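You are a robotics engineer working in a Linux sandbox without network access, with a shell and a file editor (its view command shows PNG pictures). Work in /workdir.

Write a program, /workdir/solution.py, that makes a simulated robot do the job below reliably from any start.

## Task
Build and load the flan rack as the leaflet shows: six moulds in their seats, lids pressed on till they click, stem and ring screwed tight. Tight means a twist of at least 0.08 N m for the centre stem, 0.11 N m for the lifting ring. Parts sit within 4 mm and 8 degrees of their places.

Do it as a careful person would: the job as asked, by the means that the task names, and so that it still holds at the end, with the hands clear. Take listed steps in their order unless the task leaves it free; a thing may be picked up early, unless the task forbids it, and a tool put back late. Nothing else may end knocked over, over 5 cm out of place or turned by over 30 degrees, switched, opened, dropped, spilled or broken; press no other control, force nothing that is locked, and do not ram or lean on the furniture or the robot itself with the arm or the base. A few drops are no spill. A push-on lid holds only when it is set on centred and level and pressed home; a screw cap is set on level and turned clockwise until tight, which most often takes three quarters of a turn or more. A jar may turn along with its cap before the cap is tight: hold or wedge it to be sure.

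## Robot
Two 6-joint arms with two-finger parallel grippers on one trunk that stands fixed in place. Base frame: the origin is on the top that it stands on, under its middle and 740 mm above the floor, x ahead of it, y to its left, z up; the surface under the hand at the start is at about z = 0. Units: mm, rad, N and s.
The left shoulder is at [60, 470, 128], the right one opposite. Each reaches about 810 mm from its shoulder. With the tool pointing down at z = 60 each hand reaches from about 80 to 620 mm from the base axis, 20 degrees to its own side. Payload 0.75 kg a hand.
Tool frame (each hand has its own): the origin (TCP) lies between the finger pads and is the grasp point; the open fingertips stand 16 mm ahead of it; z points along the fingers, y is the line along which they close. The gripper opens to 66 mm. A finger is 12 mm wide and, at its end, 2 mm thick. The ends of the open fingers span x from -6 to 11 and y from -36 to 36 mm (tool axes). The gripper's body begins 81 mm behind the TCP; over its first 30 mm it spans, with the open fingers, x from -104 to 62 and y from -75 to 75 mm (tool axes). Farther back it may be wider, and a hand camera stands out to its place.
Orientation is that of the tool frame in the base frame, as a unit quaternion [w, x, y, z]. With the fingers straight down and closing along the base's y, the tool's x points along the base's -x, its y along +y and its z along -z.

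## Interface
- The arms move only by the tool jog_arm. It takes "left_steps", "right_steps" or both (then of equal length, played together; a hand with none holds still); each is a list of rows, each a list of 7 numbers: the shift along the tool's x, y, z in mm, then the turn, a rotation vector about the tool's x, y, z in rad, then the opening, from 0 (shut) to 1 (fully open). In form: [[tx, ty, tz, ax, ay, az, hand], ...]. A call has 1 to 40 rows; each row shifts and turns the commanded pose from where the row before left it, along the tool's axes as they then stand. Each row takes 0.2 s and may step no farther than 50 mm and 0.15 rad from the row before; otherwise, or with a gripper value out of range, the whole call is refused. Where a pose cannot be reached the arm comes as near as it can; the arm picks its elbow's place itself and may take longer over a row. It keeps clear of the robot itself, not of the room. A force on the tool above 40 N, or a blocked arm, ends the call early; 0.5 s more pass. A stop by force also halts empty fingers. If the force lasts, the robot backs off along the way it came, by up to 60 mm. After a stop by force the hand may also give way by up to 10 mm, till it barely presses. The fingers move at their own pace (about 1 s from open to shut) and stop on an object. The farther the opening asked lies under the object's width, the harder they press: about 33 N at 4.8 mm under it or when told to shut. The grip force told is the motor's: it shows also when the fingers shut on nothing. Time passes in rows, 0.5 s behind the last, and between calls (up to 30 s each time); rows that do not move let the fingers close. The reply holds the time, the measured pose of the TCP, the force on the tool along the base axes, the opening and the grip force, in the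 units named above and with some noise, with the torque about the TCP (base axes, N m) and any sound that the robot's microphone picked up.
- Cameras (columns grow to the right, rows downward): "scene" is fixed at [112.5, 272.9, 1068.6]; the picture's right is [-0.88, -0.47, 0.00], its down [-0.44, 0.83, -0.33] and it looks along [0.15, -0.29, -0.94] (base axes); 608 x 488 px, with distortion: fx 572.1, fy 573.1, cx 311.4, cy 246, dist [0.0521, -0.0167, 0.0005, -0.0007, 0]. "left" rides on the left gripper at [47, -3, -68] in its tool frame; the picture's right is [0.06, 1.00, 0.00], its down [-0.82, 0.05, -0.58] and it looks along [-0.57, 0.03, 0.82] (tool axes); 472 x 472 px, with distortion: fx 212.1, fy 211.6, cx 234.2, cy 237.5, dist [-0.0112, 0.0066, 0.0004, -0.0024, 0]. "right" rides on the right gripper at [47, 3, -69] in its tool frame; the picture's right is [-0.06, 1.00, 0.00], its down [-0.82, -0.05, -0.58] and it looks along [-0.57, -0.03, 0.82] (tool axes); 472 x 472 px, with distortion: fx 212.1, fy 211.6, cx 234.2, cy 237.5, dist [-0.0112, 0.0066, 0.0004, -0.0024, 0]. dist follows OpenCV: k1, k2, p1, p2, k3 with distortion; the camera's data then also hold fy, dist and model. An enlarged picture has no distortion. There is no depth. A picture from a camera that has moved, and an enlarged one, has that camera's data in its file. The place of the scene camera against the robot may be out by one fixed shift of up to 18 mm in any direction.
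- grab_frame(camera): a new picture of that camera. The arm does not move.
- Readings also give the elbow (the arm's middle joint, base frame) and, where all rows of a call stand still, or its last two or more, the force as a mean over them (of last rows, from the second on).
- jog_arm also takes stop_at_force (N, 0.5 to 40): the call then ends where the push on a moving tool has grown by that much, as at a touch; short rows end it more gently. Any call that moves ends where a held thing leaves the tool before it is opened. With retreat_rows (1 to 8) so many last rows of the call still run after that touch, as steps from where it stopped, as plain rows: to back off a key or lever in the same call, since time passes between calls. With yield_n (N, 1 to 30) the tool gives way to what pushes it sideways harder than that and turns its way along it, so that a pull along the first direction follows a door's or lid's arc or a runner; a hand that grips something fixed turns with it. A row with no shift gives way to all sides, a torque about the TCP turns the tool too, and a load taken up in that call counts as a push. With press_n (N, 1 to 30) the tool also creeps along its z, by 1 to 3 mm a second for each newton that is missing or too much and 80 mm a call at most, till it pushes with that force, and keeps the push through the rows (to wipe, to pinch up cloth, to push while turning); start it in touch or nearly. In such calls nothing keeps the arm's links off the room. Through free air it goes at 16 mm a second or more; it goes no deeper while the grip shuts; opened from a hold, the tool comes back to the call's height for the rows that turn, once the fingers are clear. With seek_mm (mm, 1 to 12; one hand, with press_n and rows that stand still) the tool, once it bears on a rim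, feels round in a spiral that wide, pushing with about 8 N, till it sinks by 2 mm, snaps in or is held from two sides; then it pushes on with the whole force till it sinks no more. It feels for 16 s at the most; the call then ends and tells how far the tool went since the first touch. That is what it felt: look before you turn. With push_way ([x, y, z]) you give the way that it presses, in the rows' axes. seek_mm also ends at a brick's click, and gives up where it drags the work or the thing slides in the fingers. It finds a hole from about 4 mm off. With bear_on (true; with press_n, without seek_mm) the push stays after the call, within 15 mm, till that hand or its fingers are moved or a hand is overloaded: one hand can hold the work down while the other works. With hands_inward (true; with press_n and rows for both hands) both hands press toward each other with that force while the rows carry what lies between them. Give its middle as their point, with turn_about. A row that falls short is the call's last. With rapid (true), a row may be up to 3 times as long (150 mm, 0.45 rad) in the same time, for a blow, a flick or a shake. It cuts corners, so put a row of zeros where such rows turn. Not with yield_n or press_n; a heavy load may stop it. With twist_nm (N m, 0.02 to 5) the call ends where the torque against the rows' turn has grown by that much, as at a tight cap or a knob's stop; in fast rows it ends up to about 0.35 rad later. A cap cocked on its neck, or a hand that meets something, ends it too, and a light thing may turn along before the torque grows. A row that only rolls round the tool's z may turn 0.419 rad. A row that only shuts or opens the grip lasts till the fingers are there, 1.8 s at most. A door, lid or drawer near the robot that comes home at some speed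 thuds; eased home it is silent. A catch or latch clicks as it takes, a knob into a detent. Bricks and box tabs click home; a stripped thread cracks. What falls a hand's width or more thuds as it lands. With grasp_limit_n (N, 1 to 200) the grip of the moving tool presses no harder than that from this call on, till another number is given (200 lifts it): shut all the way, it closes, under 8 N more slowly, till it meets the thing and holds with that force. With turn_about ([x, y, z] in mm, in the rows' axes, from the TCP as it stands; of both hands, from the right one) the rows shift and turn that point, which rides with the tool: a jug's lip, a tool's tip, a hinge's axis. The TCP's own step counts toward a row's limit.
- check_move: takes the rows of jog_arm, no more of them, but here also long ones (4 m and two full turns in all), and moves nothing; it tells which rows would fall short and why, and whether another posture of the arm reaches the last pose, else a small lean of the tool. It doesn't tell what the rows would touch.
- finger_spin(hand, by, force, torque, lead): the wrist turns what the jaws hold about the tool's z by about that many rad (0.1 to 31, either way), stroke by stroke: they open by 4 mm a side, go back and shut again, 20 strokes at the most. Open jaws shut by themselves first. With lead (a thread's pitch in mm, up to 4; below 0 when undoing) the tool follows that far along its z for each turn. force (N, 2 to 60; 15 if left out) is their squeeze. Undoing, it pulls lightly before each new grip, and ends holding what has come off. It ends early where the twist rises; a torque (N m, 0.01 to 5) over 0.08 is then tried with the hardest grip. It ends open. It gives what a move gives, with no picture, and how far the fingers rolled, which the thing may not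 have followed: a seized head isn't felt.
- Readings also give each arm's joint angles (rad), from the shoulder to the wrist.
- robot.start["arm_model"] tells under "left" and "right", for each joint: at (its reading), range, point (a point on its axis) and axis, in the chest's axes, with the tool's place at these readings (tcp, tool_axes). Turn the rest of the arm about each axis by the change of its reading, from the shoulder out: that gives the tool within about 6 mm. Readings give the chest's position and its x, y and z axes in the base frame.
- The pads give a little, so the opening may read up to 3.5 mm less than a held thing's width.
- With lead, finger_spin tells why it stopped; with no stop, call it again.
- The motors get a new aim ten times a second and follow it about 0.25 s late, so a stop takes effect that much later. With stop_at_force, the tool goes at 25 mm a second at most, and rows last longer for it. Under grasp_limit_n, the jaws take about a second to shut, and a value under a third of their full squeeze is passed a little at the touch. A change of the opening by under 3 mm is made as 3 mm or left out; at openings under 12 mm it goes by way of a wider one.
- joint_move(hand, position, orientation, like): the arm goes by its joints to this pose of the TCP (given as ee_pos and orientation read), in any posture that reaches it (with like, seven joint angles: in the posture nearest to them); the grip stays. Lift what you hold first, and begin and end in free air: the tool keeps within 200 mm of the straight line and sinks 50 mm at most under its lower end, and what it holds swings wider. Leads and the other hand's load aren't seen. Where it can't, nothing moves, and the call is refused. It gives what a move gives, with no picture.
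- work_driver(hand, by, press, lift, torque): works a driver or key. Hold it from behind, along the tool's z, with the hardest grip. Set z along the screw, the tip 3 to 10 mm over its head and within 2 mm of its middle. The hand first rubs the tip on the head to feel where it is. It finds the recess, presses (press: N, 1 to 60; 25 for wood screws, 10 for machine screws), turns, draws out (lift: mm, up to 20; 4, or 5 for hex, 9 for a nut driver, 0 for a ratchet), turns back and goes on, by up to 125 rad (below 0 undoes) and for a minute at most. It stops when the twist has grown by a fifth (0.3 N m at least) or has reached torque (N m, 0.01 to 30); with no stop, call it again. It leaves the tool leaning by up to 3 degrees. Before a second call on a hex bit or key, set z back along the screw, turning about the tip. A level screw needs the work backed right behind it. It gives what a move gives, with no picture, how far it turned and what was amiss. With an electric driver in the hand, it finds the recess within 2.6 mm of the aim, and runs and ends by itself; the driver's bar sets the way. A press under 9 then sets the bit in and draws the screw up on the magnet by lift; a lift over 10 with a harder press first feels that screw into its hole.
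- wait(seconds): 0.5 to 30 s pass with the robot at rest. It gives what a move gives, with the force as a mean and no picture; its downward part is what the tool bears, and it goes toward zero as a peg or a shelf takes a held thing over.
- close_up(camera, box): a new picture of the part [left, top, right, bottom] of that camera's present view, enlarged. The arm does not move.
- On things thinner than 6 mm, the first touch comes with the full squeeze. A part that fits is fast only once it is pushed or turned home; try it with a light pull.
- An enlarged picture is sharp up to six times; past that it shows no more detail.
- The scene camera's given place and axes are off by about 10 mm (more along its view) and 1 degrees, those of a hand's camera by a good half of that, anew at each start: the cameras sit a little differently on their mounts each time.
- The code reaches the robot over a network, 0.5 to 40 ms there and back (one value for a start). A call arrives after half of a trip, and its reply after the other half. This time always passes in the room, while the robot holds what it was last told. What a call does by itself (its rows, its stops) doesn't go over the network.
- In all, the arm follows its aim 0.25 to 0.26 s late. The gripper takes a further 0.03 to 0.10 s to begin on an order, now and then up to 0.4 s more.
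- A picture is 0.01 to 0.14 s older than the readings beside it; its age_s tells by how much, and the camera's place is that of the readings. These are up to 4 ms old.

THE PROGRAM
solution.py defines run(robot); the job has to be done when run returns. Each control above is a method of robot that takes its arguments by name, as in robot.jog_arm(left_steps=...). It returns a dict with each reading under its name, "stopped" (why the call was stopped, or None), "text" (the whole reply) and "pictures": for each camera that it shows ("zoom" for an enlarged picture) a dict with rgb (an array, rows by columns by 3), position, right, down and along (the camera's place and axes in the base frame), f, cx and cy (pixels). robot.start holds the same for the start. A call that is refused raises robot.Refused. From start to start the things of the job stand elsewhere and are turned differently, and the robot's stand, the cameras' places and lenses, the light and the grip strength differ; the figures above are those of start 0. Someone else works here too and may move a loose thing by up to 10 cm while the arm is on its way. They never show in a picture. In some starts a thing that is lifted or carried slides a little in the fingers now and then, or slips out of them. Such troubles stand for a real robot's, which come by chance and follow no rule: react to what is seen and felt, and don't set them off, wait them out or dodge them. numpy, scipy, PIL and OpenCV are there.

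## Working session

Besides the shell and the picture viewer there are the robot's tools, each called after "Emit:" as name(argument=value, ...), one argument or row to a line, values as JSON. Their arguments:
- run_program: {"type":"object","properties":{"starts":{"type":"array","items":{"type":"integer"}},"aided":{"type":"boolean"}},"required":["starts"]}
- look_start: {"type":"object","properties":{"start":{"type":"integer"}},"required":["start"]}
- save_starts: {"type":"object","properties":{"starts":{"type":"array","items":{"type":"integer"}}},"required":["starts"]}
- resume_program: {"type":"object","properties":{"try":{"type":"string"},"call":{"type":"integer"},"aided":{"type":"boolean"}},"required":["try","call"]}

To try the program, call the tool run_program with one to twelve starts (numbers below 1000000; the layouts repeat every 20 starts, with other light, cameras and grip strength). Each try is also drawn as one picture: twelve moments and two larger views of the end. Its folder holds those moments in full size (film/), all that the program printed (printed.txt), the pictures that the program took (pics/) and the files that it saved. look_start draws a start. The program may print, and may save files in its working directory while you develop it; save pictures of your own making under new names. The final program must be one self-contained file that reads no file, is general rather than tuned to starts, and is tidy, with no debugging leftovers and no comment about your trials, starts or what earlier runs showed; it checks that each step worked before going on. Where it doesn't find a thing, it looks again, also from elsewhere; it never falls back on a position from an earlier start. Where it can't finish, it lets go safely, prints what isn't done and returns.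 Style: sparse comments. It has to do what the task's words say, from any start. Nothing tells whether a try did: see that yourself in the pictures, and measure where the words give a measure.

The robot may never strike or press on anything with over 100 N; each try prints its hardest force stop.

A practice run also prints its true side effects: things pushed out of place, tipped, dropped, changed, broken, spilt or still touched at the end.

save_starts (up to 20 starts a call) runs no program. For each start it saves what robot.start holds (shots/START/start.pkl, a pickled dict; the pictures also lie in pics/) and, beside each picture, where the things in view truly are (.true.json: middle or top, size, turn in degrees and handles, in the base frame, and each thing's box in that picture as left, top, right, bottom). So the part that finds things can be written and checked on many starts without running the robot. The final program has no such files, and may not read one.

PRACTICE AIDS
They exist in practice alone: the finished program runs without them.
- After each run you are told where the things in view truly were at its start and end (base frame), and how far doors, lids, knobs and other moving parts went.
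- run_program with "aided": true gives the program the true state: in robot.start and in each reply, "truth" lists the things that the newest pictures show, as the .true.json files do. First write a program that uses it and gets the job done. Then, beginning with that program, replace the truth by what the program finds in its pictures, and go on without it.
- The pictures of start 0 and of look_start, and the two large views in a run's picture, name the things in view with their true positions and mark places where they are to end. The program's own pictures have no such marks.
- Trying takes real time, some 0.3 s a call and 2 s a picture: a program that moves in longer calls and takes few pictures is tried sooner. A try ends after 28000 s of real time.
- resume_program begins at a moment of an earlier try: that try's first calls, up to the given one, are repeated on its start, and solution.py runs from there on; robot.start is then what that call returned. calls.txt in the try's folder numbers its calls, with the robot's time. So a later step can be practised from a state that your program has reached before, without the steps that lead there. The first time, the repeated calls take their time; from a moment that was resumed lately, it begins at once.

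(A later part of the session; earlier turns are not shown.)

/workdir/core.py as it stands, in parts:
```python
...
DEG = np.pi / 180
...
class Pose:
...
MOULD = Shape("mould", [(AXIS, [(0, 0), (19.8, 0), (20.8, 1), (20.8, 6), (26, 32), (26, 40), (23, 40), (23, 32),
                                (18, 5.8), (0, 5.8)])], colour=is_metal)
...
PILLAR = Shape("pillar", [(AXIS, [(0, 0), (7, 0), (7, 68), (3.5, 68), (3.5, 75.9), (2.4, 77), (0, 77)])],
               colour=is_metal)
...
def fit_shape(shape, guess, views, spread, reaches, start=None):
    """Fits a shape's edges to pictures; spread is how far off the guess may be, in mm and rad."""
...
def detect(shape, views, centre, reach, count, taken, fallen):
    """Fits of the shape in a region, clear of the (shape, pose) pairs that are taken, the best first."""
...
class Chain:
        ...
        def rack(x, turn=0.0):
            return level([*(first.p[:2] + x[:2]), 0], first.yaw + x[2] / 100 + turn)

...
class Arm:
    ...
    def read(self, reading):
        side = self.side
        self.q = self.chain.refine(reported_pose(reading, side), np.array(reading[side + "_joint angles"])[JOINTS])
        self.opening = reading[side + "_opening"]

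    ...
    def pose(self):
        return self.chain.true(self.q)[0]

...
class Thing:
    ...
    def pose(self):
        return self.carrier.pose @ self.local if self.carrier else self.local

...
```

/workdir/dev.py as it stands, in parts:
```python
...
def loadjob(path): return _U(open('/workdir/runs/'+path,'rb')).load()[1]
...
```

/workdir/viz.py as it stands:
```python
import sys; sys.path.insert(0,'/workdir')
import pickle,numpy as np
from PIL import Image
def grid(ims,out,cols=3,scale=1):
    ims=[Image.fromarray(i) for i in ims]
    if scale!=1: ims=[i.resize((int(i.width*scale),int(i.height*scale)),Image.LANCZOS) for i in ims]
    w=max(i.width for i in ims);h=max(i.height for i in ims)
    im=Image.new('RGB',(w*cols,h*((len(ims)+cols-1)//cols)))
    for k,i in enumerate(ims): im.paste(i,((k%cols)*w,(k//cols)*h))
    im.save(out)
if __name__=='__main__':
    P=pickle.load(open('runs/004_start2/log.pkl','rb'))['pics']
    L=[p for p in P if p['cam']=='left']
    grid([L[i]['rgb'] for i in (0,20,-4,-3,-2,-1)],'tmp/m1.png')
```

View /workdir/tmp/m1.png

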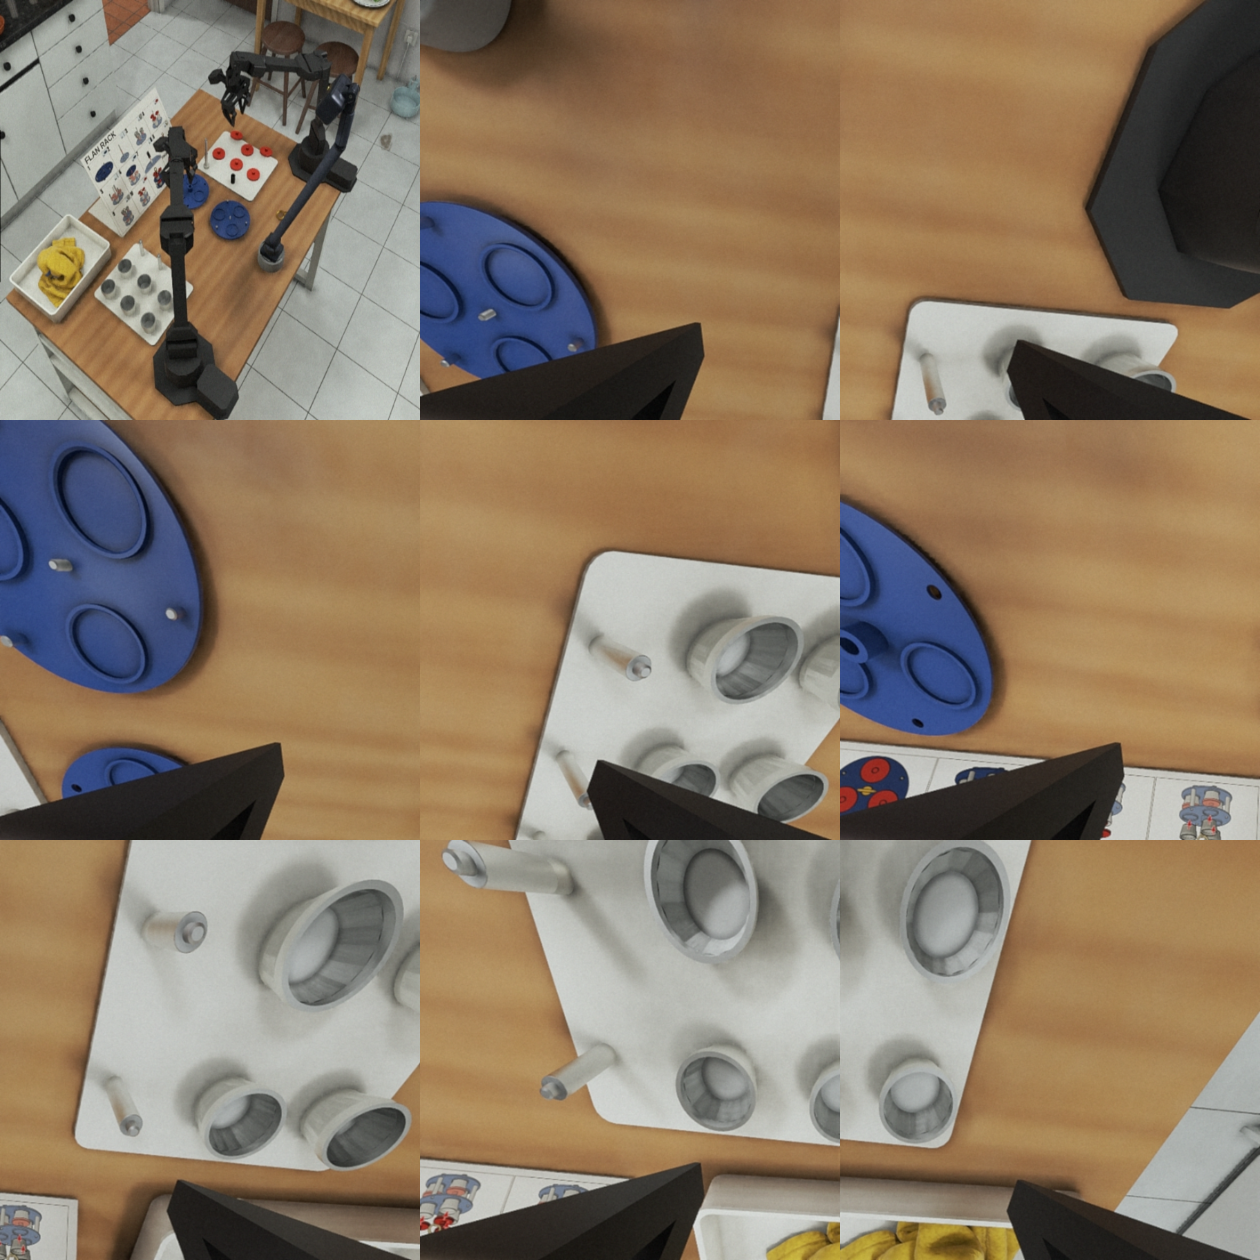

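```bash
cd /workdir; cat dev.py; cat tmp/findstat.py; cat tmp/rescan.py; cat src/d_see.py
```

```text
import sys; sys.path.insert(0,'/workdir')
import pickle, json, glob
from core import *
from viz import grid
np.set_printoptions(precision=2,suppress=True,linewidth=200)
def overlay(view,items,scale=2,crop=True,pad=25):
    im=cv2.resize(view.rgb.astype(np.uint8),None,fx=scale,fy=scale,interpolation=cv2.INTER_CUBIC);allp=[]
    for sh,pose in items:
        px=outline(sh,pose,view,4)[1];allp.append(px)
        for q in px: cv2.circle(im,tuple(int(round(v)) for v in (q*scale+(scale-1)/2)),1,(0,255,0),-1)
    if crop and len(np.vstack(allp)):
        a=np.vstack(allp);lo=np.maximum(a.min(0)-pad,0)*scale;hi=(a.max(0)+pad)*scale
        im=im[int(lo[1]):int(hi[1]),int(lo[0]):int(hi[0])]
    return im
def tune(make,g,sets,free,steps=(1.,.5,.25,.1),sp=[1,1,1,.02,.02,.02]):
    g=dict(g)
    def ev(g,keep=False):
        sh=make(g);tot=0
        for s in sets:
            f=fit_shape(sh,s[1],s[0],sp,(2,2));tot+=f.score
            if keep:s[1]=f.pose
        return tot/len(sets)
    for st in steps:
        for k in free:
            c=[(ev({**g,k:g[k]+d*st}),d) for d in(-2,-1,0,1,2)]
            g[k]=round(g[k]+max(c)[1]*st,2);sc=ev(g,True)
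        print(round(sc,3),g)
    return g
def multistart(sh,guess,views,sp=4,n=40,reaches=(12,6,3,2)):
    r=np.random.default_rng(0)
    fs=[fit_shape(sh,guess.moved(np.r_[r.normal(0,sp,3),r.normal(0,.02,3)]),views,[6,6,6,.05,.05,.05],reaches) for k in range(n)]
    return max(fs,key=lambda f:f.score*f.count**.5)
def readq(ch,read,side,view=None):
    q=np.array(read[side+'_joint angles'])[JOINTS]
    return ch.refine(view.told@ch.told_mount.inv if view else reported_pose(read,side),q)
def trueview(C,sn,p):
    v=View(p);ch=C[sn,p['cam']];v.tool=ch.true(readq(ch,p['read'],p['cam'],v))[0];v.pose=v.tool@ch.mount();return v
def rectify(v,origin,ex,ez,xr,zr,s=5,step=10):
    X,Z=np.meshgrid(np.arange(xr[0],xr[1],1/s),np.arange(zr[1],zr[0],-1/s))
    im=sample(v.rgb,v.project(origin+X[...,None]*ex+Z[...,None]*ez));im=(255*(im/255)**.6).astype(np.uint8)
    for x in range(-200,200,step):
        for z in range(-200,200,step):
            if xr[0]<=x<xr[1] and zr[0]<z<=zr[1]: cv2.circle(im,(int((x-xr[0])*s),int((zr[1]-z)*s)),2 if x==0 or z==0 else 1,(255,0,0) if x==0 or z==0 else (0,255,0),-1)
    return im
from PIL import Image
def loadview(png):
    j=json.load(open(png[:-4]+'.json'));j['rgb']=np.array(Image.open(png).convert('RGB'));return View(j)
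def truth(sn):
    T=[]
    for f in glob.glob(f'shots/{sn%20}/pics/*.true.json'):
        for t in json.load(open(f))['things']:
            if all(norm(np.subtract(t['centre'],u['centre']))>3 for u in T):T.append(t)
    return T
def survey(f):
    S=pickle.load(open(f'runs/{f}/survey.pkl','rb'));V={'left':[],'right':[]}
    for h,v in S['views']: v.rgb=v.rgb.astype(np.float32);v.field=None;V[h].append(v)
    T=truth(int(f.split('start')[1]));off=S['rack'].p-[t for t in T if t['name'].startswith('footed')][0]['centre'];off[2]=0
    for t in T:t['p']=t['centre']+off
    return S,V,T
SURV=['007_start0','007_start1','008_start10','008_start18','008_start7','008_start5']
class _U(pickle.Unpickler):
    def persistent_load(s,k):
        import core
        return None if k=='robot' else getattr(core,k)
def loadjob(path): return _U(open('/workdir/runs/'+path,'rb')).load()[1]
def runview(job,png,side=None):
    v=loadview(png);j=json.load(open(png[:-4]+'.json'))
    for arm in ([getattr(job,side)] if side else (job.left,job.right)):
        ch=copy.copy(arm.chain);ch.errors=np.zeros(18);q=ch.reach(v.told@ch.told_mount.inv,margin=-.2)
        if q is not None:
            v.tool=arm.chain.true(q)[0];v.pose=v.tool@arm.chain.mount();return v
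def pics(run,a,b=None):
    return [f for f in sorted(glob.glob(f'runs/{run}/pics/*.png')) if a<=int(f.split('/')[-1].split('_')[0])<=(b or a)]
def saved(run,pat):
    out=[]
    for f in sorted(glob.glob(f'runs/{run}/vw/{pat}*')):
        sh,pose,v=_U(open(f,'rb')).load();v.rgb=cv2.imdecode(v.rgb,1);v.name=f.split('/')[-1];out.append((sh,pose,v))
    return out
def v_set(v,d):
    v.__dict__.update(d)
    if v.__dict__.pop('packed',0):v.rgb=cv2.imdecode(v.rgb,1)
View.__setstate__=v_set
import core;core.log=print
from dev import *
import re,sys,collections
R=collections.defaultdict(list)
NM={'mould':'flan mould','pillar':'pillar','lid':'mould lid','stem':'stem','sleeve':'sleeve','ring':'ring','upper rack':'upper'}
for d in sorted(glob.glob('runs/%s_*'%sys.argv[1])):
    L=[l for l in open(d+'/log.txt') if ' travel ' not in l]
    end=[i for i,l in enumerate(L) if 'CHECKPOINT prepare' in l][0]
    fin=[(m.group(1),np.array(m.group(2).split(),float)) for l in L[:end] for m in [re.match(r'      (\D+) \[(.*?)\]',l)] if m]
    for i,l in enumerate(L[:end]):
        m=re.match(r' *\d+ find (\D+) \[(.*?)\] (\d+) ([\d.]+) (\d+)',l)
        if not m: continue
        p=np.array(m.group(2).split(),float);n=re.search(r'refit \D+? +(?:WEAK )?([\d.]+)/(\d+) \[(.*?)\].*moved \[(.*?)\]',L[i+1])
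        ok=any(s==m.group(1) and apart(p,q)<12 for s,q in fin)
        R[m.group(1),ok].append(f"{m.group(4)}"+(f">{n.group(1)}" if n else '')+('' if ok else f'@{p[0]:.0f},{p[1]:.0f}'))
for k in sorted(R): print(k,' '.join(sorted(R[k],key=lambda s:s.split('>')[-1] if '>' in s else 'z'+s)).replace('0.','.'))
from dev import *
import dev,sys,time,re
for d in sys.argv[1:]:
    for f in sorted(glob.glob(f'runs/{d}/sv_*.pkl'),key=lambda f:int(re.findall(r'sv_(\d+)',f)[0]))[:3]:
        n=int(re.findall(r'sv_(\d+)',f)[0]);j=loadjob(f[5:])
        sc=sorted(int(re.findall(r'scan_(\d+)',g)[0]) for g in glob.glob(f'runs/{d}/scan_*'));m=[k for k in sc if k>n][0]
        V=dev._U(open(f'runs/{d}/scan_{m}.pkl','rb')).load()[1]
        arm=j.left if V[0].pose.p[1]>0 else j.right
        for sh in STOCK[arm.side]:
            if j.missing(arm,sh):
                t=time.time();F=detect(sh,V,np.array([300,np.sign(arm.chain.shoulder[1])*250,0]),(280,300),6,j.parts,True)
                print(d,n,sh.name,f'{time.time()-t:.0f}s',*[f'{f.pose.p.round()} t{f.pose.tilt/DEG:.0f} {f.merit:.2f};' for f in F[:3]])


# ---------------------------------------------------------------- pictures

class View:
    """A picture, with the camera's pose in the frame in which things are sought."""

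    def __init__(self, picture, pose=None):
        self.rgb = np.ascontiguousarray(picture["rgb"], np.uint8)
        self.size = np.array(self.rgb.shape[1::-1])
        self.f = np.array([picture["f"], picture.get("fy", picture["f"])], float)
        self.c = np.array([picture["cx"], picture["cy"]], float)
        self.dist = np.array(picture.get("dist", np.zeros(5)), float)
        axes = np.array([picture[k] for k in ("right", "down", "along")], float).T
        self.told = Pose(picture["position"], Rotation.from_matrix(axes).as_matrix())
        self.pose = pose or self.told
        self.blockers, self.field = [], None

    def warp(self, u):
        x, y = u[..., 0], u[..., 1]
        k1, k2, p1, p2, k3 = self.dist
        r = np.minimum(x * x + y * y, 4)
        return np.stack([x * k + 2 * p1 * x * y + p2 * (r + 2 * x * x),
                         y * k + p1 * (r + 2 * y * y) + 2 * p2 * x * y], -1)

    def project(self, points):
        q = (points - self.pose.p) @ self.pose.R
        u = np.clip(q[..., :2] / np.maximum(q[..., 2:], 1e-3), -3, 3)
        return self.warp(u) * self.f + self.c

    def ray(self, pixels):
        warped = (np.asarray(pixels, float) - self.c) / self.f
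        u = warped.copy()
        for _ in range(5):
            u += warped - self.warp(u)
        return unit(np.concatenate([u, np.ones_like(u[..., :1])], -1) @ self.pose.R.T)

    def at_height(self, pixels, z):
        ray = self.ray(pixels)
        return self.pose.p + ray * (z - self.pose.p[2]) / np.minimum(ray[..., 2:], -1e-3)

    def colours(self, points):
        return sample(self.rgb, self.project(points)[None])[0]

    def inside(self, pixels, margin=3):
        return ((pixels > margin) & (pixels < self.size - 1 - margin)).all(-1)

    def shows(self, points):
        seen = self.inside(self.project(points))
        for shape, pose in self.blockers:
            if seen.any():
                back = pose.inv
                seen[seen] = ~shape.hides(back(points[seen]), back(self.pose.p))
        return seen


def sample(image, pixels):
    x, y = (pixels[..., k].astype(np.float32) for k in range(2))
    return cv2.remap(image, x, y, cv2.INTER_LINEAR, borderMode=cv2.BORDER_REPLICATE).astype(np.float32)


def outline(shape, pose, view, spacing):
    """The shape's visible edge points with their pixels, normals and pixel motion per pose change."""
    eye = pose.inv(view.pose.p)
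    scale = view.f[0] / norm(eye - UP * shape.height / 2)
    pitch = max(spacing / scale, (shape.radius + shape.height / 2) / 30)
    points, tangents = shape.edges(eye, pitch)
    points, tangents = pose(points), tangents @ pose.R.T
    seen = view.shows(points)
    points, tangents = points[seen], tangents[seen]
    pixels = view.project(points)
    shift = np.stack([view.project(points + 0.01 * e) - pixels for e in np.eye(3)], -1) / 0.01
    along = unit(np.einsum("nij,nj->ni", shift, tangents))
    motion = np.concatenate([shift, np.cross((points - pose.p)[:, None], shift)], -1)
    return points, pixels, along[:, ::-1] * [1, -1], motion


def steps_across(view, pixels, normals, reach, colour=None, count=5):
    """The strongest colour steps across each edge point: their offsets and weights."""
    s = np.arange(-np.ceil(reach) - 3, np.ceil(reach) + 3.01, 0.5)
    line = pixels[:, None] + s[:, None] * normals[:, None]
    along = normals[:, None, ::-1] * [1, -1]
    values = sum(sample(view.rgb, line + k * along) for k in (-2, -1, 0, 1, 2)) / 5
    values = cv2.GaussianBlur(values, (5, 1), 1.0)
    slope = norm(values[:, 3:] - values[:, :-3], axis=2)
    a, b, c = slope[:, 1:-3], slope[:, 2:-2], slope[:, 3:-1]
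    offset = s[2:-5] + 0.75 + 0.25 * np.clip((a - c) / (a - 2 * b + c - 1e-6), -1, 1)
    weight = np.where((b > a) & (b >= c), b ** 2 / (b ** 2 + 10 ** 2) * (0.7 + 0.3 * b / (b + 40)), 0)
    if colour:
        tinted = colour(values)
        weight *= np.where(tinted[:, :-7] | tinted[:, 7:], 1, 0.2)
    best = np.argsort(-weight, axis=1)[:, :count]
    return np.take_along_axis(offset, best, 1), np.take_along_axis(weight, best, 1)


def match(shifts, offsets, weights, width):
    fit = weights / (1 + ((offsets - shifts[:, None]) / width) ** 2) ** 2
    rows, best = np.arange(len(fit)), fit.argmax(1)
    return offsets[rows, best], fit[rows, best]


def settle(x, slopes, offsets, weights, widths, stiffness, pull):
    for width in widths:
        goal, fit = match(slopes @ x, offsets, weights, width)
        gain = slopes.T * fit / (width ** 2 * 2)
        x = np.linalg.solve(gain @ slopes + stiffness, gain @ goal + pull)
    return x


class Fit:
    def __init__(self, pose, score=0.0, count=0):
        self.pose, self.score, self.count = pose, score, count
        self.merit = score * count / (count + 30)


def doubt(pose, frame, spread):
    """The covariance of a pose that may slide along and turn about the axes of a frame."""
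    lever = np.block([[frame.R, -skew(pose.p - frame.p) @ frame.R], [np.zeros((3, 3)), frame.R]])
    return lever * np.square(spread) @ lever.T


def fit_shape(shape, guess, views, spread, reaches, start=None):
    """Fits a shape's edges to pictures; spread is how far off the guess may be, in mm and rad."""
    spread = np.asarray(spread, float)
    stiffness = np.diag(spread ** -2.0) if spread.ndim == 1 else np.linalg.inv(spread)
    pose = start or guess
    for reach in reaches:
        rows = []
        for view in views:
            _, pixels, normals, motion = outline(shape, pose, view, 5)
            if len(pixels):
                offsets, weights = steps_across(view, pixels, normals, reach, shape.colour)
                rows.append((np.einsum("ni,nij->nj", normals, motion), offsets, weights))
        if sum(len(row[0]) for row in rows) < 12:
            return Fit(pose)
        slopes, offsets, weights = (np.vstack(part) for part in zip(*rows))
        pull = stiffness @ guess.minus(pose)
        widths = [reach / 2, reach / 3, reach / 4, 0.8, 0.7, 0.7]
        starts = [np.zeros(6)]
        if reach > 2:
            blur = np.linalg.inv(slopes.T @ slopes / len(slopes) / (reach / 4) ** 2 + stiffness)
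            trials = np.random.default_rng(0).standard_normal((200, 6)) @ np.linalg.cholesky(blur).T
            few = slice(None, None, 1 + len(slopes) // 150)
            miss = offsets[few] - (trials @ slopes[few].T)[..., None]
            merit = (weights[few] / (1 + (miss / (reach / 5)) ** 2)).max(2).sum(1)
            starts += list(trials[np.argsort(-merit)[:5]])
        ends = [settle(x, slopes, offsets, weights, widths[k > 0:], stiffness, pull) for k, x in enumerate(starts)]
        merits = [match(slopes @ x, offsets, weights, 1.2)[1].sum() - 0.5 * x @ stiffness @ x + pull @ x for x in ends]
        x = ends[int(np.argmax(merits))]
        pose = pose.moved(x)
    fit = match(slopes @ x, offsets, weights, 1.5)[1]
    return Fit(pose, fit.mean(), len(fit))
```

```bash
cd /workdir; cat > tmp/det239.py <<'E'
from dev import *
import time
j=loadjob('032_start239/ck_prepare.pkl')
V,parts=j.scenery['left']
print(len(V))
taken=[p for p in parts if p[0] is MOULD]
t=time.time();F=detect(PILLAR,V,np.array([300,250,0]),(280,300),8,taken,False);print(time.time()-t)
for f in F: print(f.pose.p,round(f.pose.tilt/DEG),round(f.score,2),f.count,round(f.merit,2))
f=fit_shape(PILLAR,Pose([318.5,267.5,8]),V,[3,3,3,.03,.03,.15],(7,4,2));print('true',f.pose.p,f.score,f.count,f.merit)
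for v in V:
    g=fit_shape(PILLAR,f.pose,[v],[.3,.3,.3,.003,.003,.15],(2,));print(g.score,g.count)
E
python3 -m tmp.det239; python3 -m tmp.findstat 032
```

```text
10
2.180659294128418
[228.47 269.36   7.68] 0 0.53 251 0.48
[408.58 265.63   6.5 ] 0 0.5 175 0.43
[543.39 201.91   8.72] 1 0.6 66 0.41
[318.08 271.43  -1.24] 1 0.33 225 0.29
[578.39 181.     9.13] 0 0.48 25 0.22
[214.61 415.88   7.91] 2 0.24 147 0.2
[533.72  99.51   8.76] 0 0.5 17 0.18
[184.16 446.43   0.68] 1 0.19 162 0.16
true [318.47 267.66   7.07] 0.462233462011298 228 0.4084853850332401
0.0 0
0.0 0
0.0 0
0.6611165383720558 47
0.0 0
0.49691292260703074 92
0.5833895855633081 79
0.0 0
0.0 0
0.0 0
('lid', True) .39>.40 .38>.41 .29>.45 .5>.46 .35>.46 .54>.47 .4>.48 .5>.48 .53>.48 .38>.49 .35>.50 .55>.50 .41>.50 .52>.50 .4>.51 .42>.51 .39>.51 .5>.51 .49>.52 .47>.52 .51>.52 .48>.52 .41>.53 .39>.53 .54>.56 .44>.56 .47>.56 .43>.56 .37>.57 .48>.57 .37>.58 .51>.58 .54>.58 .5>.58 .48>.58 .47>.58 .37>.59 .51>.59 .53>.59 .44>.59 .55>.60 .39>.60 .35>.60 .45>.60 .52>.61 .44>.61 .58>.61 .37>.62 .4>.62 .52>.63 .55>.63 .53>.63 .45>.63 .37>.63 .53>.64 .58>.64 .54>.64 .38>.64 .46>.64 .44>.64 .53>.64 .53>.64 .52>.65 .42>.65 .38>.65 .54>.65 .48>.65 .46>.65 .46>.66 .32>.66 .51>.67 .52>.69
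('mould', False) .35>.20@548,196 .35>.21@554,247 .33@551,120 .3@545,143
('mould', True) .41>.44 .39>.47 .45>.48 .38>.48 .27>.48 .44>.49 .37>.49 .33>.49 .39>.50 .37>.50 .46>.50 .34>.50 .34>.50 .45>.51 .35>.51 .42>.51 .39>.51 .48>.51 .47>.51 .44>.52 .44>.52 .42>.53 .5>.53 .41>.54 .44>.54 .4>.55 .45>.55 .33>.56 .51>.56 .55>.57 .41>.57 .36>.57 .45>.57 .54>.57 .57>.57 .46>.58 .38>.58 .56>.58 .57>.58 .43>.59 .4>.59 .54>.59 .37>.59 .32>.59 .59>.60 .53>.60 .39>.60 .54>.60 .5>.60 .41>.60 .52>.61 .37>.61 .46>.61 .54>.61 .42>.61 .53>.62 .51>.62 .58>.62 .53>.62 .26>.64 .43>.64 .54>.64 .51>.64 .43>.64 .53>.65 .54>.65 .54>.67 .49>.67 .48>.67 .54>.70 .58>.71 .58>.72
('pillar', False) .29>.31@544,192 .4>.38@556,233
('pillar', True) .41>.35 .27>.39 .44>.49 .52>.50 .45>.50 .45>.51 .48>.51 .43>.52 .42>.52 .45>.53 .46>.55 .5>.55 .35>.55 .43>.55 .41>.56 .52>.56 .38>.56 .44>.57 .46>.57 .53>.57 .43>.58 .36>.58 .54>.58 .46>.58 .48>.58 .44>.60 .46>.60 .47>.60 .58>.62 .55>.62 .47>.62 .57>.62 .57>.63 .58>.63 .61>.66 .57>.67
('ring', True) .38>.45 .47>.52 .34>.53 .45>.54 .57>.55 .34>.55 .45>.57 .37>.58 .43>.58 .54>.59 .53>.64 .54>.67
('sleeve', True) .29>.49 .41>.57 .48>.66 .47>.66 .47>.66 .54>.67 .5>.68 .55>.69 .51>.69 .45>.69 .57>.70 .49>.70
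('stem', True) .35>.49 .47>.55 .45>.55 .45>.56 .43>.57 .49>.59 .54>.59 .45>.60 .52>.60 .42>.63 .54>.65 .52>.68
('upper rack', True) .49>.57 .52>.58 .55>.60 .58>.63 .54>.64 .48>.64 .59>.66 .57>.66 .62>.70 .6>.70 .64>.70 .55>.71
```

```bash
cd /workdir; cat tmp/attempts.py; python3 tmp/attempts.py 027 028 029 030 032; for r in 028 029 030; do python3 -m tmp.findstat $r | grep False; done
```

```text
import sys,re,glob,collections
H=collections.defaultdict(list)
for d in sorted(sum([glob.glob('runs/'+a+'*') for a in sys.argv[1:]],[])):
    cur=None;n=0;hs=[];up=False
    for l in open(d+'/log.txt'):
        w=l.split()
        if len(w)<2: continue
        if 'CHECKPOINT ring' in l: up=True
        if w[1]=='held': cur=w[2]
        if w[1]=='yaw': n=0
        if w[1]=='STUCK': n+=1
        if w[1]=='seated': H[w[2]+('2' if up else '')].append(n)
        if "doesn't go into" in l: H[cur+('2' if up else '')].append(99)
for k,v in H.items(): print(k,sorted(collections.Counter(v).items()))
stem [(0, 33), (1, 1)]
mould [(0, 92), (99, 4)]
lid [(0, 77), (1, 5), (2, 1), (3, 3), (5, 1)]
pillar [(0, 80), (1, 1)]
upper [(0, 10), (1, 4), (2, 6), (3, 3), (4, 1), (5, 1), (99, 1)]
sleeve [(0, 20), (1, 2), (2, 1), (3, 1), (4, 1)]
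ring [(0, 20), (1, 2), (2, 1), (5, 1), (9, 1)]
mould2 [(0, 68), (2, 1)]
lid2 [(0, 58), (1, 2), (2, 1), (3, 2), (6, 1), (7, 3), (9, 1), (99, 4)]
('mould', False) .35>.23@555,250 .33>.27@553,195 .32@558,145Traceback (most recent call last):
  File "<frozen runpy>", line 203, in _run_module_as_main
  File "<frozen runpy>", line 88, in _run_code
  File "/workdir/tmp/findstat.py", line 7, in <module>
    end=[i for i,l in enumerate(L) if 'CHECKPOINT prepare' in l][0]
        ~~~~~~~~~~~~~~~~~~~~~~~~~~~~~~~~~~~~~~~~~~~~~~~~~~~~~~~~^^^
IndexError: list index out of range
Traceback (most recent call last):
  File "/workdir/tmp/findstat.py", line 7, in <module>
    end=[i for i,l in enumerate(L) if 'CHECKPOINT prepare' in l][0]
        ~~~~~~~~~~~~~~~~~~~~~~~~~~~~~~~~~~~~~~~~~~~~~~~~~~~~~~~~^^^
IndexError: list index out of range
```

```bash
cd /workdir; n=$(grep -n "CHECKPOINT check " runs/032_start232/log.txt | cut -d: -f1); tail -n +$n runs/032_start232/log.txt | grep -Ev "sink|lower|lift" | sed -E 's/\[ +/[/g; s/ +/ /g' | cut -c1-150 | head -70
```

```text
 447 CHECKPOINT check t=709
 448 travel left [240.0 340.0 215.0] t180.0 y0 miss [-0.8 1.9 0.1] room 30 t=713
 449 travel right [207.3 -43.7 181.7] t164.0 y72 miss [6.9 -4.3 1.1] room 30 t=716
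 450 refit footed rack 0.47/272 [215.2 0.8 0.8] t0.0 y60 moved [0.5 0.8 0.3] [0.0 0.0 0.1]
 451 travel right [418.5 -33.7 77.8] t179.6 y-21 miss [4.0 3.8 7.3] room 30 t=720
 452 refit upper rack 0.66/703 [413.2 -41.2 2.4] t1.3 y-4 moved [-4.1 -5.5 -7.9] [-1.2 1.0 0.1]
 454 refit upper rack WEAK 0.30/606 [417.6 -38.8 4.9] t3.7 y-1 moved [4.4 2.5 2.5] [1.7 -4.3 3.2]
 461 held upper rack SLID 0.63/555 pad [3.7 -0.2 7.9] axis [-2.1 -0.8] moved [0.6 -0.1 -5.2] [-0.8 1.7 1.5] open 21.1
 461 yaw 0.0 8.879721918962154
 462 travel right [213.1 3.5 207.4] t177.7 y78 miss [5.5 -4.8 -20.7] room 11 t=741
 463 held upper rack 0.61/575 pad [3.8 -0.2 8.1] axis [-2.0 -0.5] moved [0.2 -0.1 0.2] [0.2 -0.1 -3.1] open 21.0
 465 held upper rack 0.62/575 pad [3.8 -0.2 8.1] axis [-2.0 -0.5] moved [0.0 0.0 -0.0] [0.0 -0.0 -0.0] open 21.0
 468 offset 2 [0.5 -0.4 64.1] [0.0 0.0 0.0]
 472 STUCK upper rack [-2.6 -1.0 58.6]
 475 held upper rack 0.61/575 pad [3.8 -0.2 8.1] axis [-1.9 -0.4] moved [-0.0 -0.0 -0.0] [0.0 -0.1 -0.2] open 21.0
 478 offset 2 [2.0 0.4 63.8] [2.1 0.5 0.0]
 482 STUCK upper rack [2.1 0.2 58.2]
 485 held upper rack 0.61/576 pad [3.9 -0.2 8.1] axis [-2.1 -0.4] moved [0.1 0.0 -0.0] [-0.0 0.1 -0.6] open 21.0
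 488 offset 2 [-0.3 0.1 61.1] [-0.1 0.6 0.0]
 526 JIGGLE 9.777938583529263
 527 JIGGLE 9.862046393277765
 528 JIGGLE 9.710103433363841
 529 JIGGLE 9.575913235722808
 530 JIGGLE 9.404556867855106
 531 JIGGLE 8.825107726675526
 532 STUCK upper rack [-2.9 1.4 8.7]
 535 held upper rack 0.60/565 pad [3.7 -0.2 8.0] axis [-1.9 -0.4] moved [-0.2 -0.0 -0.0] [-0.0 -0.2 -2.5] open 20.6
 542 offset 6 [0.7 0.9 58.3] [1.5 -0.4 0.0]
 545 STUCK upper rack [0.6 0.7 58.5]
 548 held upper rack 0.61/564 pad [3.7 -0.3 8.0] axis [-1.9 -0.3] moved [-0.0 -0.0 -0.1] [0.0 0.0 -0.1] open 20.6
 555 offset 6 [0.4 -1.4 69.5] [0.5 -0.7 0.0]
 558 STUCK upper rack [0.7 -1.5 69.6]
 561 held upper rack 0.63/564 pad [3.7 -0.2 7.8] axis [-1.8 -0.4] moved [-0.0 0.0 -0.1] [-0.1 -0.1 -0.1] open 20.6
 566 offset 4 [0.3 0.1 63.3] [-0.1 0.0 0.0]
 570 STUCK upper rack [-0.1 -0.2 58.6]
 573 held upper rack 0.61/565 pad [3.7 -0.2 7.8] axis [-1.8 -0.4] moved [-0.0 -0.0 -0.0] [0.0 -0.0 -0.0] open 20.6
 574 offset 0 [0.2 1.0 64.3] [-0.1 1.6 0.0]
 578 STUCK upper rack [-0.1 0.8 58.5]
 581 held upper rack 0.62/565 pad [3.7 -0.2 7.8] axis [-1.8 -0.4] moved [-0.0 0.0 -0.0] [0.0 -0.0 -0.0] open 20.6
 584 offset 2 [-0.5 -0.9 63.5] [-0.6 -1.6 0.0]
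 588 STUCK upper rack [-0.7 -0.9 58.6]
 591 held upper rack 0.61/565 pad [3.7 -0.2 7.8] axis [-1.8 -0.4] moved [-0.0 -0.0 -0.0] [0.0 -0.0 -0.0] open 20.6
 595 offset 3 [-0.1 1.1 64.6] [-0.4 2.0 0.0]
 599 STUCK upper rack [-0.0 0.9 58.7]
 602 held upper rack 0.62/565 pad [3.7 -0.2 7.8] axis [-1.8 -0.4] moved [-0.0 -0.0 0.0] [0.0 0.0 -0.0] open 20.6
 609 offset 6 [0.7 0.7 58.2] [1.5 -0.9 0.0]
 612 STUCK upper rack [0.6 0.5 58.5]
 615 held upper rack 0.61/564 pad [3.7 -0.2 7.7] axis [-1.7 -0.3] moved [-0.0 -0.0 -0.1] [0.0 -0.1 -0.0] open 20.6
 622 offset 6 [1.1 -2.0 69.1] [1.8 -0.9 0.0]
 623 > jog_arm {} [231.2, -9.2, 171.1] [1.2, 5.3, 3.5] [-0.09, 0.09, 0.0] 20.6 stops so far: 1, the hardest at 40 N | stopped in row 4 (right hand): t
 624 > jog_arm {} [231.2, -9.3, 171.5] [-2.8, -10.2, 28.4] [-0.22, 0.27, 0.07] 20.6 stops so far: 1, the hardest at 40 N
 625 > jog_arm {} [231.1, -9.1, 171.7] [-3.5, -11.6, 29.8] [-0.15, 0.19, 0.02] 20.6 stops so far: 1, the hardest at 40 N
 625 STUCK upper rack [2.0 -1.6 69.6]
 626 > jog_arm {} [230.8, -9.0, 171.6] [1.9, -1.0, 25.9] [-0.29, 0.24, 0.04] 20.6 stops so far: 1, the hardest at 40 N
 627 > jog_arm {} [230.7, -7.7, 171.5] [-2.1, -10.1, 7.9] [-0.01, 0.13, 0.11] 20.6 stops so far: 1, the hardest at 40 N
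 628 held upper rack 0.60/562 pad [3.8 -0.2 7.0] axis [-1.6 -0.3] moved [0.1 0.0 -0.6] [-0.0 -0.1 -0.5] open 20.6
 629 > jog_arm {} [230.4, -8.5, 171.4] [1.8, 3.6, 31.3] [-0.23, 0.14, -0.02] 20.6 stops so far: 1, the hardest at 40 N
 630 > jog_arm {} [230.2, -9.3, 171.3] [3.7, 6.2, 33.1] [-0.12, 0.05, -0.03] 20.6 stops so far: 1, the hardest at 40 N
 631 > jog_arm {} [226.3, -12.7, 160.7] [1.1, 2.3, 27.8] [-0.04, -0.06, -0.09] 20.6 stops so far: 1, the hardest at 40 N
 632 > jog_arm {} [226.5, -12.2, 160.7] [-0.2, 1.3, 26.0] [-0.04, -0.04, -0.12] 20.6 stops so far: 1, the hardest at 40 N
 633 > jog_arm {} [226.9, -12.1, 160.4] [-1.1, 1.2, 22.7] [-0.02, 0.04, -0.06] 20.6 stops so far: 1, the hardest at 40 N
 634 > jog_arm {} [226.7, -10.4, 135.7] [1.2, 8.5, -0.1] [0.02, 0.03, -0.07] 20.6 stops so far: 1, the hardest at 40 N
 635 > jog_arm {} [228.1, -12.5, 160.2] [-0.2, 4.6, 3.2] [-0.03, -0.05, -0.07] 20.6 stops so far: 1, the hardest at 40 N
 635 offset 6 [-3.4 -0.8 58.1] [-1.5 -2.2 0.0]
 636 > jog_arm {} [228.1, -12.5, 160.1] [-0.1, 6.3, 8.2] [-0.09, 0.01, -0.06] 20.6 stops so far: 1, the hardest at 40 N
 637 > jog_arm {} [228.1, -12.8, 160.1] [-0.9, 3.7, 7.0] [0.05, 0.09, -0.05] 20.6 stops so far: 1, the hardest at 40 N
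 638 > jog_arm {} [228.1, -12.8, 160.2] [-2.2, 1.7, 7.5] [0.01, -0.01, -0.06] 20.6 stops so far: 1, the hardest at 40 N
 638 STUCK upper rack [-3.4 -0.9 58.3]
 639 > jog_arm {} [228.0, -12.8, 160.1] [-2.3, 3.6, 2.3] [0.1, -0.05, -0.04] 20.6 stops so far: 1, the hardest at 40 N
 640 > jog_arm {} [231.7, -14.2, 185.4] [-4.7, -8.6, -5.9] [0.06, 0.03, 0.02] 20.6 stops so far: 1, the hardest at 40 N
```

```bash
cd /workdir; cat > tmp/upstat.py <<'E'
import sys,re,glob,numpy as np
np.set_printoptions(precision=1,suppress=True)
for d in sorted(sum([glob.glob('runs/'+a+'*') for a in sys.argv[1:]],[])):
    L=open(d+'/log.txt').read().split('\n')
    a=[i for i,l in enumerate(L) if 'CHECKPOINT check ' in l]
    if not a: continue
    yaw=60;out=[];tool=None;ax=None;tr=None
    for l in L[a[0]:]:
        if 'CHECKPOINT upper' in l: break
        m=re.search(r'refit footed rack.* y(-?\d+) moved',l)
        if m: yaw=float(m.group(1))
        c,s=np.cos(np.radians(yaw)),np.sin(np.radians(yaw));R=np.array([[c,-s],[s,c]])
        m=re.search(r'travel right \[.*?\] t([\d.]+) y(-?\d+)',l)
        if m: tool=m.groups()
        m=re.search(r'offset \d \[(.*?)\]',l)
        if m: tr=R@np.array(m.group(1).split(),float)[:2];T=tool
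        m=re.search(r'STUCK upper rack \[(.*?)\]',l)
        if m: v=np.array(m.group(1).split(),float);out.append(f'x{tr}@{v[2]:.0f}')
        m=re.search(r'seated upper rack \[(.*?)\]',l)
        if m: v=np.array(m.group(1).split(),float);out.append(f'OK{tr} seat{R@v[:2]}')
        if 'JIGGLE' in l: out.append('J')
    print(d[5:].replace('start',''),T,' '.join(out).replace('[ ','[').replace('  ',' '))
E
python3 tmp/upstat.py 026 027 028 029 030 032 2>&1 | cut -c1-230
```

```text
030_121 ('170.3', '2') OK[-0.2 0. ] seat[-0.8 -0.7]
030_133 ('179.1', '-15') OK[-0.4 0.1] seat[-0.8 -1.6]
030_201 ('170.2', '122') J J J J J J x[0.1 -0.5]@8 x[-2.1 0.6]@58 OK[-0.2 0.8] seat[0.8 -0. ]
030_204 ('179.9', '111') x[-0.4 -0.5]@58 x[0.7 0.2]@58 x[-1.2 1.4]@68 OK[1.5 -0.9] seat[-0.1 -2.3]
030_209 ('179.8', '5') J J J J J J x[0.1 0.7]@10 x[-1.4 3.5]@70 x[-0.5 0.4]@59 OK[0.5 0.2] seat[-0.7 -2.3]
030_212 ('179.5', '109') x[0. -0.6]@58 x[0.6 1.3]@58 OK[-0.6 -0.4] seat[-0.9 -1.3]
030_216 ('179.6', '97') OK[-0.6 0.1] seat[-0.5 -1.1]
030_219 ('179.6', '130') J J J J OK[-0.5 -0.5] seat[0.2 -0.1]
032_220 ('179.5', '64') J J J J J J x[-0.2 -0.2]@10 OK[0.4 1.3] seat[0.7 -0.5]
032_221 ('170.0', '121') J J J J J J x[-0.5 -0.3]@9 OK[0.4 1.4] seat[1.1 0.1]
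032_224 ('179.8', '-168') x[0.6 -0.4]@58 x[0.4 1.2]@58 OK[-0.1 -0.5] seat[0.1 -2.2]
032_225 ('170.2', '113') OK[0.7 0.5] seat[0.4 0.6]
032_226 ('170.6', '107') x[0.7 -0. ]@58 x[0.5 0.8]@58 J J J J J J x[-0.8 0.1]@10 x[-0.6 1.7]@58 J OK[-1.7 -0.3] seat[0.4 -0.8]
032_230 ('170.5', '110') x[0. 0.4]@59 OK[-0.2 -1.5] seat[1. -0.2]
032_231 ('179.8', '128') OK[-0.1 -0.9] seat[-0.2 -1.4]
032_232 ('177.7', '78') x[0.6 0.2]@59 x[0.7 1.9]@58 J J J J J J x[-0.2 -0.2]@9 x[-0.4 1.1]@58 x[1.4 -0.4]@70 x[0.1 0.3]@59 x[-0.8 0.7]@58 x[0.5 -0.9]@59 x[-1.  0.5]@59 x[-0.3 1. ]@58 x[2.3 -0. ]@70 x[-1. -3.3]@58
032_233 ('179.4', '-40') OK[-0.6 0.4] seat[-0.1 -0.9]
032_236 ('179.8', '-19') x[0.3 0.3]@58 x[-0.1 2.3]@58 OK[-0.8 0. ] seat[-0.7 -0.8]
032_238 ('179.9', '-170') J J J J J J x[-0.1 0.2]@9 x[0.9 1.6]@58 OK[0.1 0. ] seat[0.2 -1. ]
```

```bash
cd /workdir; for r in 032_start220 032_start221 032_start238 030_start201 032_start233 032_start231; do echo == $r; awk '/CHECKPOINT check /{f=1} /CHECKPOINT upper/{f=0} f' runs/$r/log.txt | grep -E "refit|held|JIGGLE|STUCK|seated" | sed -E 's/\[ +/[/g; s/ +/ /g; s/upper rack//; s/footed rack/base/; s/(JIGGLE [0-9]+\.[0-9])[0-9]*/\1/' | cut -c1-120 | awk '/JIGGLE/{printf "%s ", $3; next}{print}'; done
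```

```text
== 032_start220
 506 refit base 0.41/346 [213.8 0.6 0.4] t0.0 y60 moved [-0.4 -0.1 -0.1] [0.0 -0.0 -0.2]
 508 refit  0.64/708 [403.8 -144.5 8.5] t0.3 y115 moved [-0.7 -0.0 0.4] [0.2 -0.1 0.0]
 510 refit  0.65/681 [403.7 -144.6 8.3] t0.2 y115 moved [-0.1 -0.0 -0.2] [-0.0 0.0 -0.0]
 514 held  0.62/562 pad [1.5 -0.2 10.4] axis [0.5 0.2] moved [-0.5 -0.3 -0.4] [0.2 -0.4 0.1] open 21.3
 516 held  0.60/562 pad [1.5 -0.3 10.4] axis [0.5 0.2] moved [-0.0 -0.0 -0.0] [-0.0 0.0 0.0] open 21.3
 518 held  0.62/562 pad [1.5 -0.3 10.4] axis [0.5 0.1] moved [-0.0 -0.0 -0.0] [-0.0 0.0 0.0] open 21.3
9.7 9.7 9.8 9.7 9.8 9.7  561 STUCK  [-2.2 -1.1 9.5]
 564 held  SLID 0.61/577 pad [-0.7 -0.2 9.8] axis [0.3 -0.2] moved [-2.1 0.1 -0.6] [-0.4 0.2 7.5] open 20.5
 583 refit  0.61/667 [214.6 0.0 84.8] t0.3 y-180 moved [0.7 -0.5 0.4] [0.3 0.1 0.0]
 583 seated  [-0.1 -0.9 0.4] 0.325047653489099
== 032_start221
 452 refit base 0.47/309 [216.0 0.6 0.8] t0.0 y60 moved [-0.5 0.5 0.3] [0.0 -0.0 0.0]
 454 refit  0.66/694 [411.3 -21.8 9.1] t5.3 y-2 moved [-0.2 -0.5 0.1] [0.0 0.2 0.0]
 456 refit  0.63/681 [411.5 -21.9 9.2] t5.3 y-2 moved [0.2 -0.1 0.1] [0.0 -0.0 -0.0]
 461 held  0.65/511 pad [2.0 -0.1 8.6] axis [-9.9 0.1] moved [-0.8 -0.2 -0.4] [0.1 -0.3 -0.3] open 21.1
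 463 held  0.63/511 pad [2.0 -0.1 8.6] axis [-9.9 0.1] moved [0.0 -0.0 0.0] [-0.0 -0.0 -0.0] open 21.1
 465 held  0.64/511 pad [2.0 -0.2 8.6] axis [-9.9 0.1] moved [0.0 -0.0 0.0] [-0.0 0.0 -0.0] open 21.1
9.6 9.7 9.4 9.5 9.4 9.3  506 STUCK  [0.2 -0.4 9.1]
 509 held  SLID 0.65/499 pad [1.1 -0.2 8.1] axis [-10.7 -0.3] moved [-0.7 0.1 -0.5] [-1.4 0.8 -5.4] open 20.8
 527 refit  0.64/582 [217.0 0.7 84.9] t0.1 y60 moved [1.1 0.1 0.0] [0.1 0.1 -0.0]
 527 seated  [0.6 -0.9 0.0] 0.13636231313171443
== 032_start238
 461 refit base 0.52/222 [215.8 -3.0 1.0] t0.0 y60 moved [0.0 -0.6 0.5] [-0.0 0.0 -0.1]
 463 refit  0.67/697 [453.4 -79.2 8.2] t0.2 y1 moved [0.2 -0.8 -1.0] [0.1 0.1 0.2]
 465 refit  0.68/662 [453.2 -79.5 8.2] t0.1 y1 moved [-0.2 -0.4 -0.0] [-0.0 0.0 -0.0]
 470 held  0.65/539 pad [2.8 0.4 10.1] axis [-0.1 0.1] moved [-0.1 0.4 0.3] [0.1 -0.3 0.3] open 21.3
 472 held  0.64/553 pad [3.0 0.4 10.4] axis [-0.3 -0.1] moved [0.3 0.0 0.3] [-0.2 0.3 3.9] open 21.1
 474 held  0.66/552 pad [3.0 0.4 10.4] axis [-0.3 -0.1] moved [-0.0 0.0 -0.0] [0.0 -0.0 0.0] open 21.1
9.2 9.3 9.3 9.4 9.4 9.2  499 STUCK  [-2.2 0.2 9.2]
 502 held  SLID 0.64/568 pad [2.5 0.4 10.0] axis [-0.8 -0.5] moved [-0.4 0.1 -0.4] [-0.3 0.5 4.4] open 20.7
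 510 STUCK  [2.3 -0.7 58.1]
 513 held  0.65/569 pad [2.5 0.4 10.0] axis [-0.9 -0.4] moved [0.0 0.0 0.0] [0.0 0.0 0.0] open 20.7
 560 refit  0.67/639 [216.0 -4.0 85.2] t0.3 y60 moved [0.2 -1.1 0.2] [0.2 0.2 -0.0]
 560 seated  [-0.8 -0.7 0.2] 0.2852265033704342
== 030_start201
 468 refit base 0.42/223 [215.0 0.9 0.6] t0.0 y60 moved [-0.5 0.2 0.1] [-0.0 -0.0 -0.0]
 470 refit  0.58/686 [412.5 -23.0 9.4] t5.3 y-2 moved [-0.3 -0.4 -0.4] [0.0 -0.0 0.0]
 472 refit  0.54/676 [412.3 -23.0 9.5] t5.3 y-2 moved [-0.2 -0.1 0.1] [-0.0 0.1 -0.0]
 476 held  0.57/516 pad [2.3 -0.3 10.0] axis [-9.7 0.2] moved [-0.2 -0.4 0.1] [0.2 -0.2 -0.1] open 21.1
 478 held  0.57/514 pad [2.4 -0.4 10.0] axis [-9.7 0.2] moved [0.0 -0.0 0.0] [-0.0 -0.1 -0.0] open 21.1
 480 held  0.58/514 pad [2.4 -0.4 10.0] axis [-9.7 0.1] moved [0.0 -0.0 0.0] [-0.0 0.0 -0.0] open 21.1
9.0 9.1 9.2 9.5 8.8 8.9  508 STUCK  [0.3 -2.2 8.4]
 511 held  SLID 0.50/510 pad [1.4 -0.4 9.2] axis [-9.9 0.5] moved [-0.9 -0.1 -0.9] [-0.7 0.3 -6.0] open 20.7
 518 STUCK  [-0.4 2.1 58.3]
 521 held  0.59/505 pad [1.4 -0.3 9.0] axis [-10.2 0.3] moved [0.1 0.1 -0.2] [-0.2 0.3 0.0] open 20.7
 538 refit  0.58/591 [215.8 0.8 85.8] t0.4 y60 moved [0.8 -0.1 1.2] [0.1 -0.4 -0.1]
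 538 seated  [0.4 -0.7 1.2] 0.38403025437547567
== 032_start233
 506 refit base 0.52/314 [214.1 -1.4 0.8] t0.0 y60 moved [0.0 -0.0 0.3] [0.0 -0.0 0.0]
 508 refit  0.69/676 [412.5 -61.8 8.8] t0.1 y-4 moved [0.0 0.3 -0.2] [0.1 -0.1 0.0]
 510 refit  0.68/661 [412.7 -62.0 8.8] t0.1 y-4 moved [0.2 -0.2 0.1] [-0.0 0.0 -0.0]
 517 held  SLID 0.42/558 pad [7.3 -0.8 10.9] axis [0.1 0.6] moved [3.6 -0.9 0.5] [0.6 -0.2 -1.4] open 20.6
 519 held  0.46/558 pad [8.1 -0.4 11.3] axis [0.7 1.1] moved [0.8 0.3 0.4] [0.5 -0.6 -1.1] open 20.6
 521 held  0.67/541 pad [8.6 -0.1 10.4] axis [0.4 0.1] moved [0.5 0.5 -0.9] [-0.9 0.4 -0.7] open 20.6
 561 refit  0.68/675 [214.0 -2.2 84.8] t0.1 y61 moved [-0.0 -0.9 0.0] [0.0 0.1 0.3]
 561 seated  [-0.8 -0.4 0.0] 0.06791456702227532
== 032_start231
 477 refit base 0.38/337 [213.9 -1.3 0.1] t0.0 y-60 moved [0.2 0.1 -0.4] [-0.0 0.0 -0.1]
 479 refit  0.55/720 [409.0 -23.3 9.4] t0.3 y1 moved [-0.2 0.1 0.3] [0.1 -0.0 0.0]
 481 refit  0.54/627 [409.0 -23.4 9.5] t0.3 y1 moved [-0.0 -0.0 0.0] [-0.0 -0.0 -0.0]
 488 held  0.51/551 pad [3.1 0.0 10.0] axis [-0.2 0.0] moved [-0.5 -0.0 0.2] [0.0 -0.2 0.1] open 21.3
 490 held  0.51/549 pad [3.0 -0.0 10.0] axis [-0.1 -0.1] moved [-0.0 0.0 -0.0] [-0.2 -0.1 -0.0] open 21.3
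 492 held  0.51/549 pad [3.0 -0.0 10.0] axis [-0.0 -0.1] moved [-0.0 -0.0 -0.0] [0.0 -0.1 0.0] open 21.3
 533 refit  0.51/641 [213.6 -2.7 84.6] t0.3 y60 moved [-0.3 -1.4 0.5] [0.3 0.0 -0.4]
 533 seated  [1.1 -0.9 0.5] 0.26839683285726096
```

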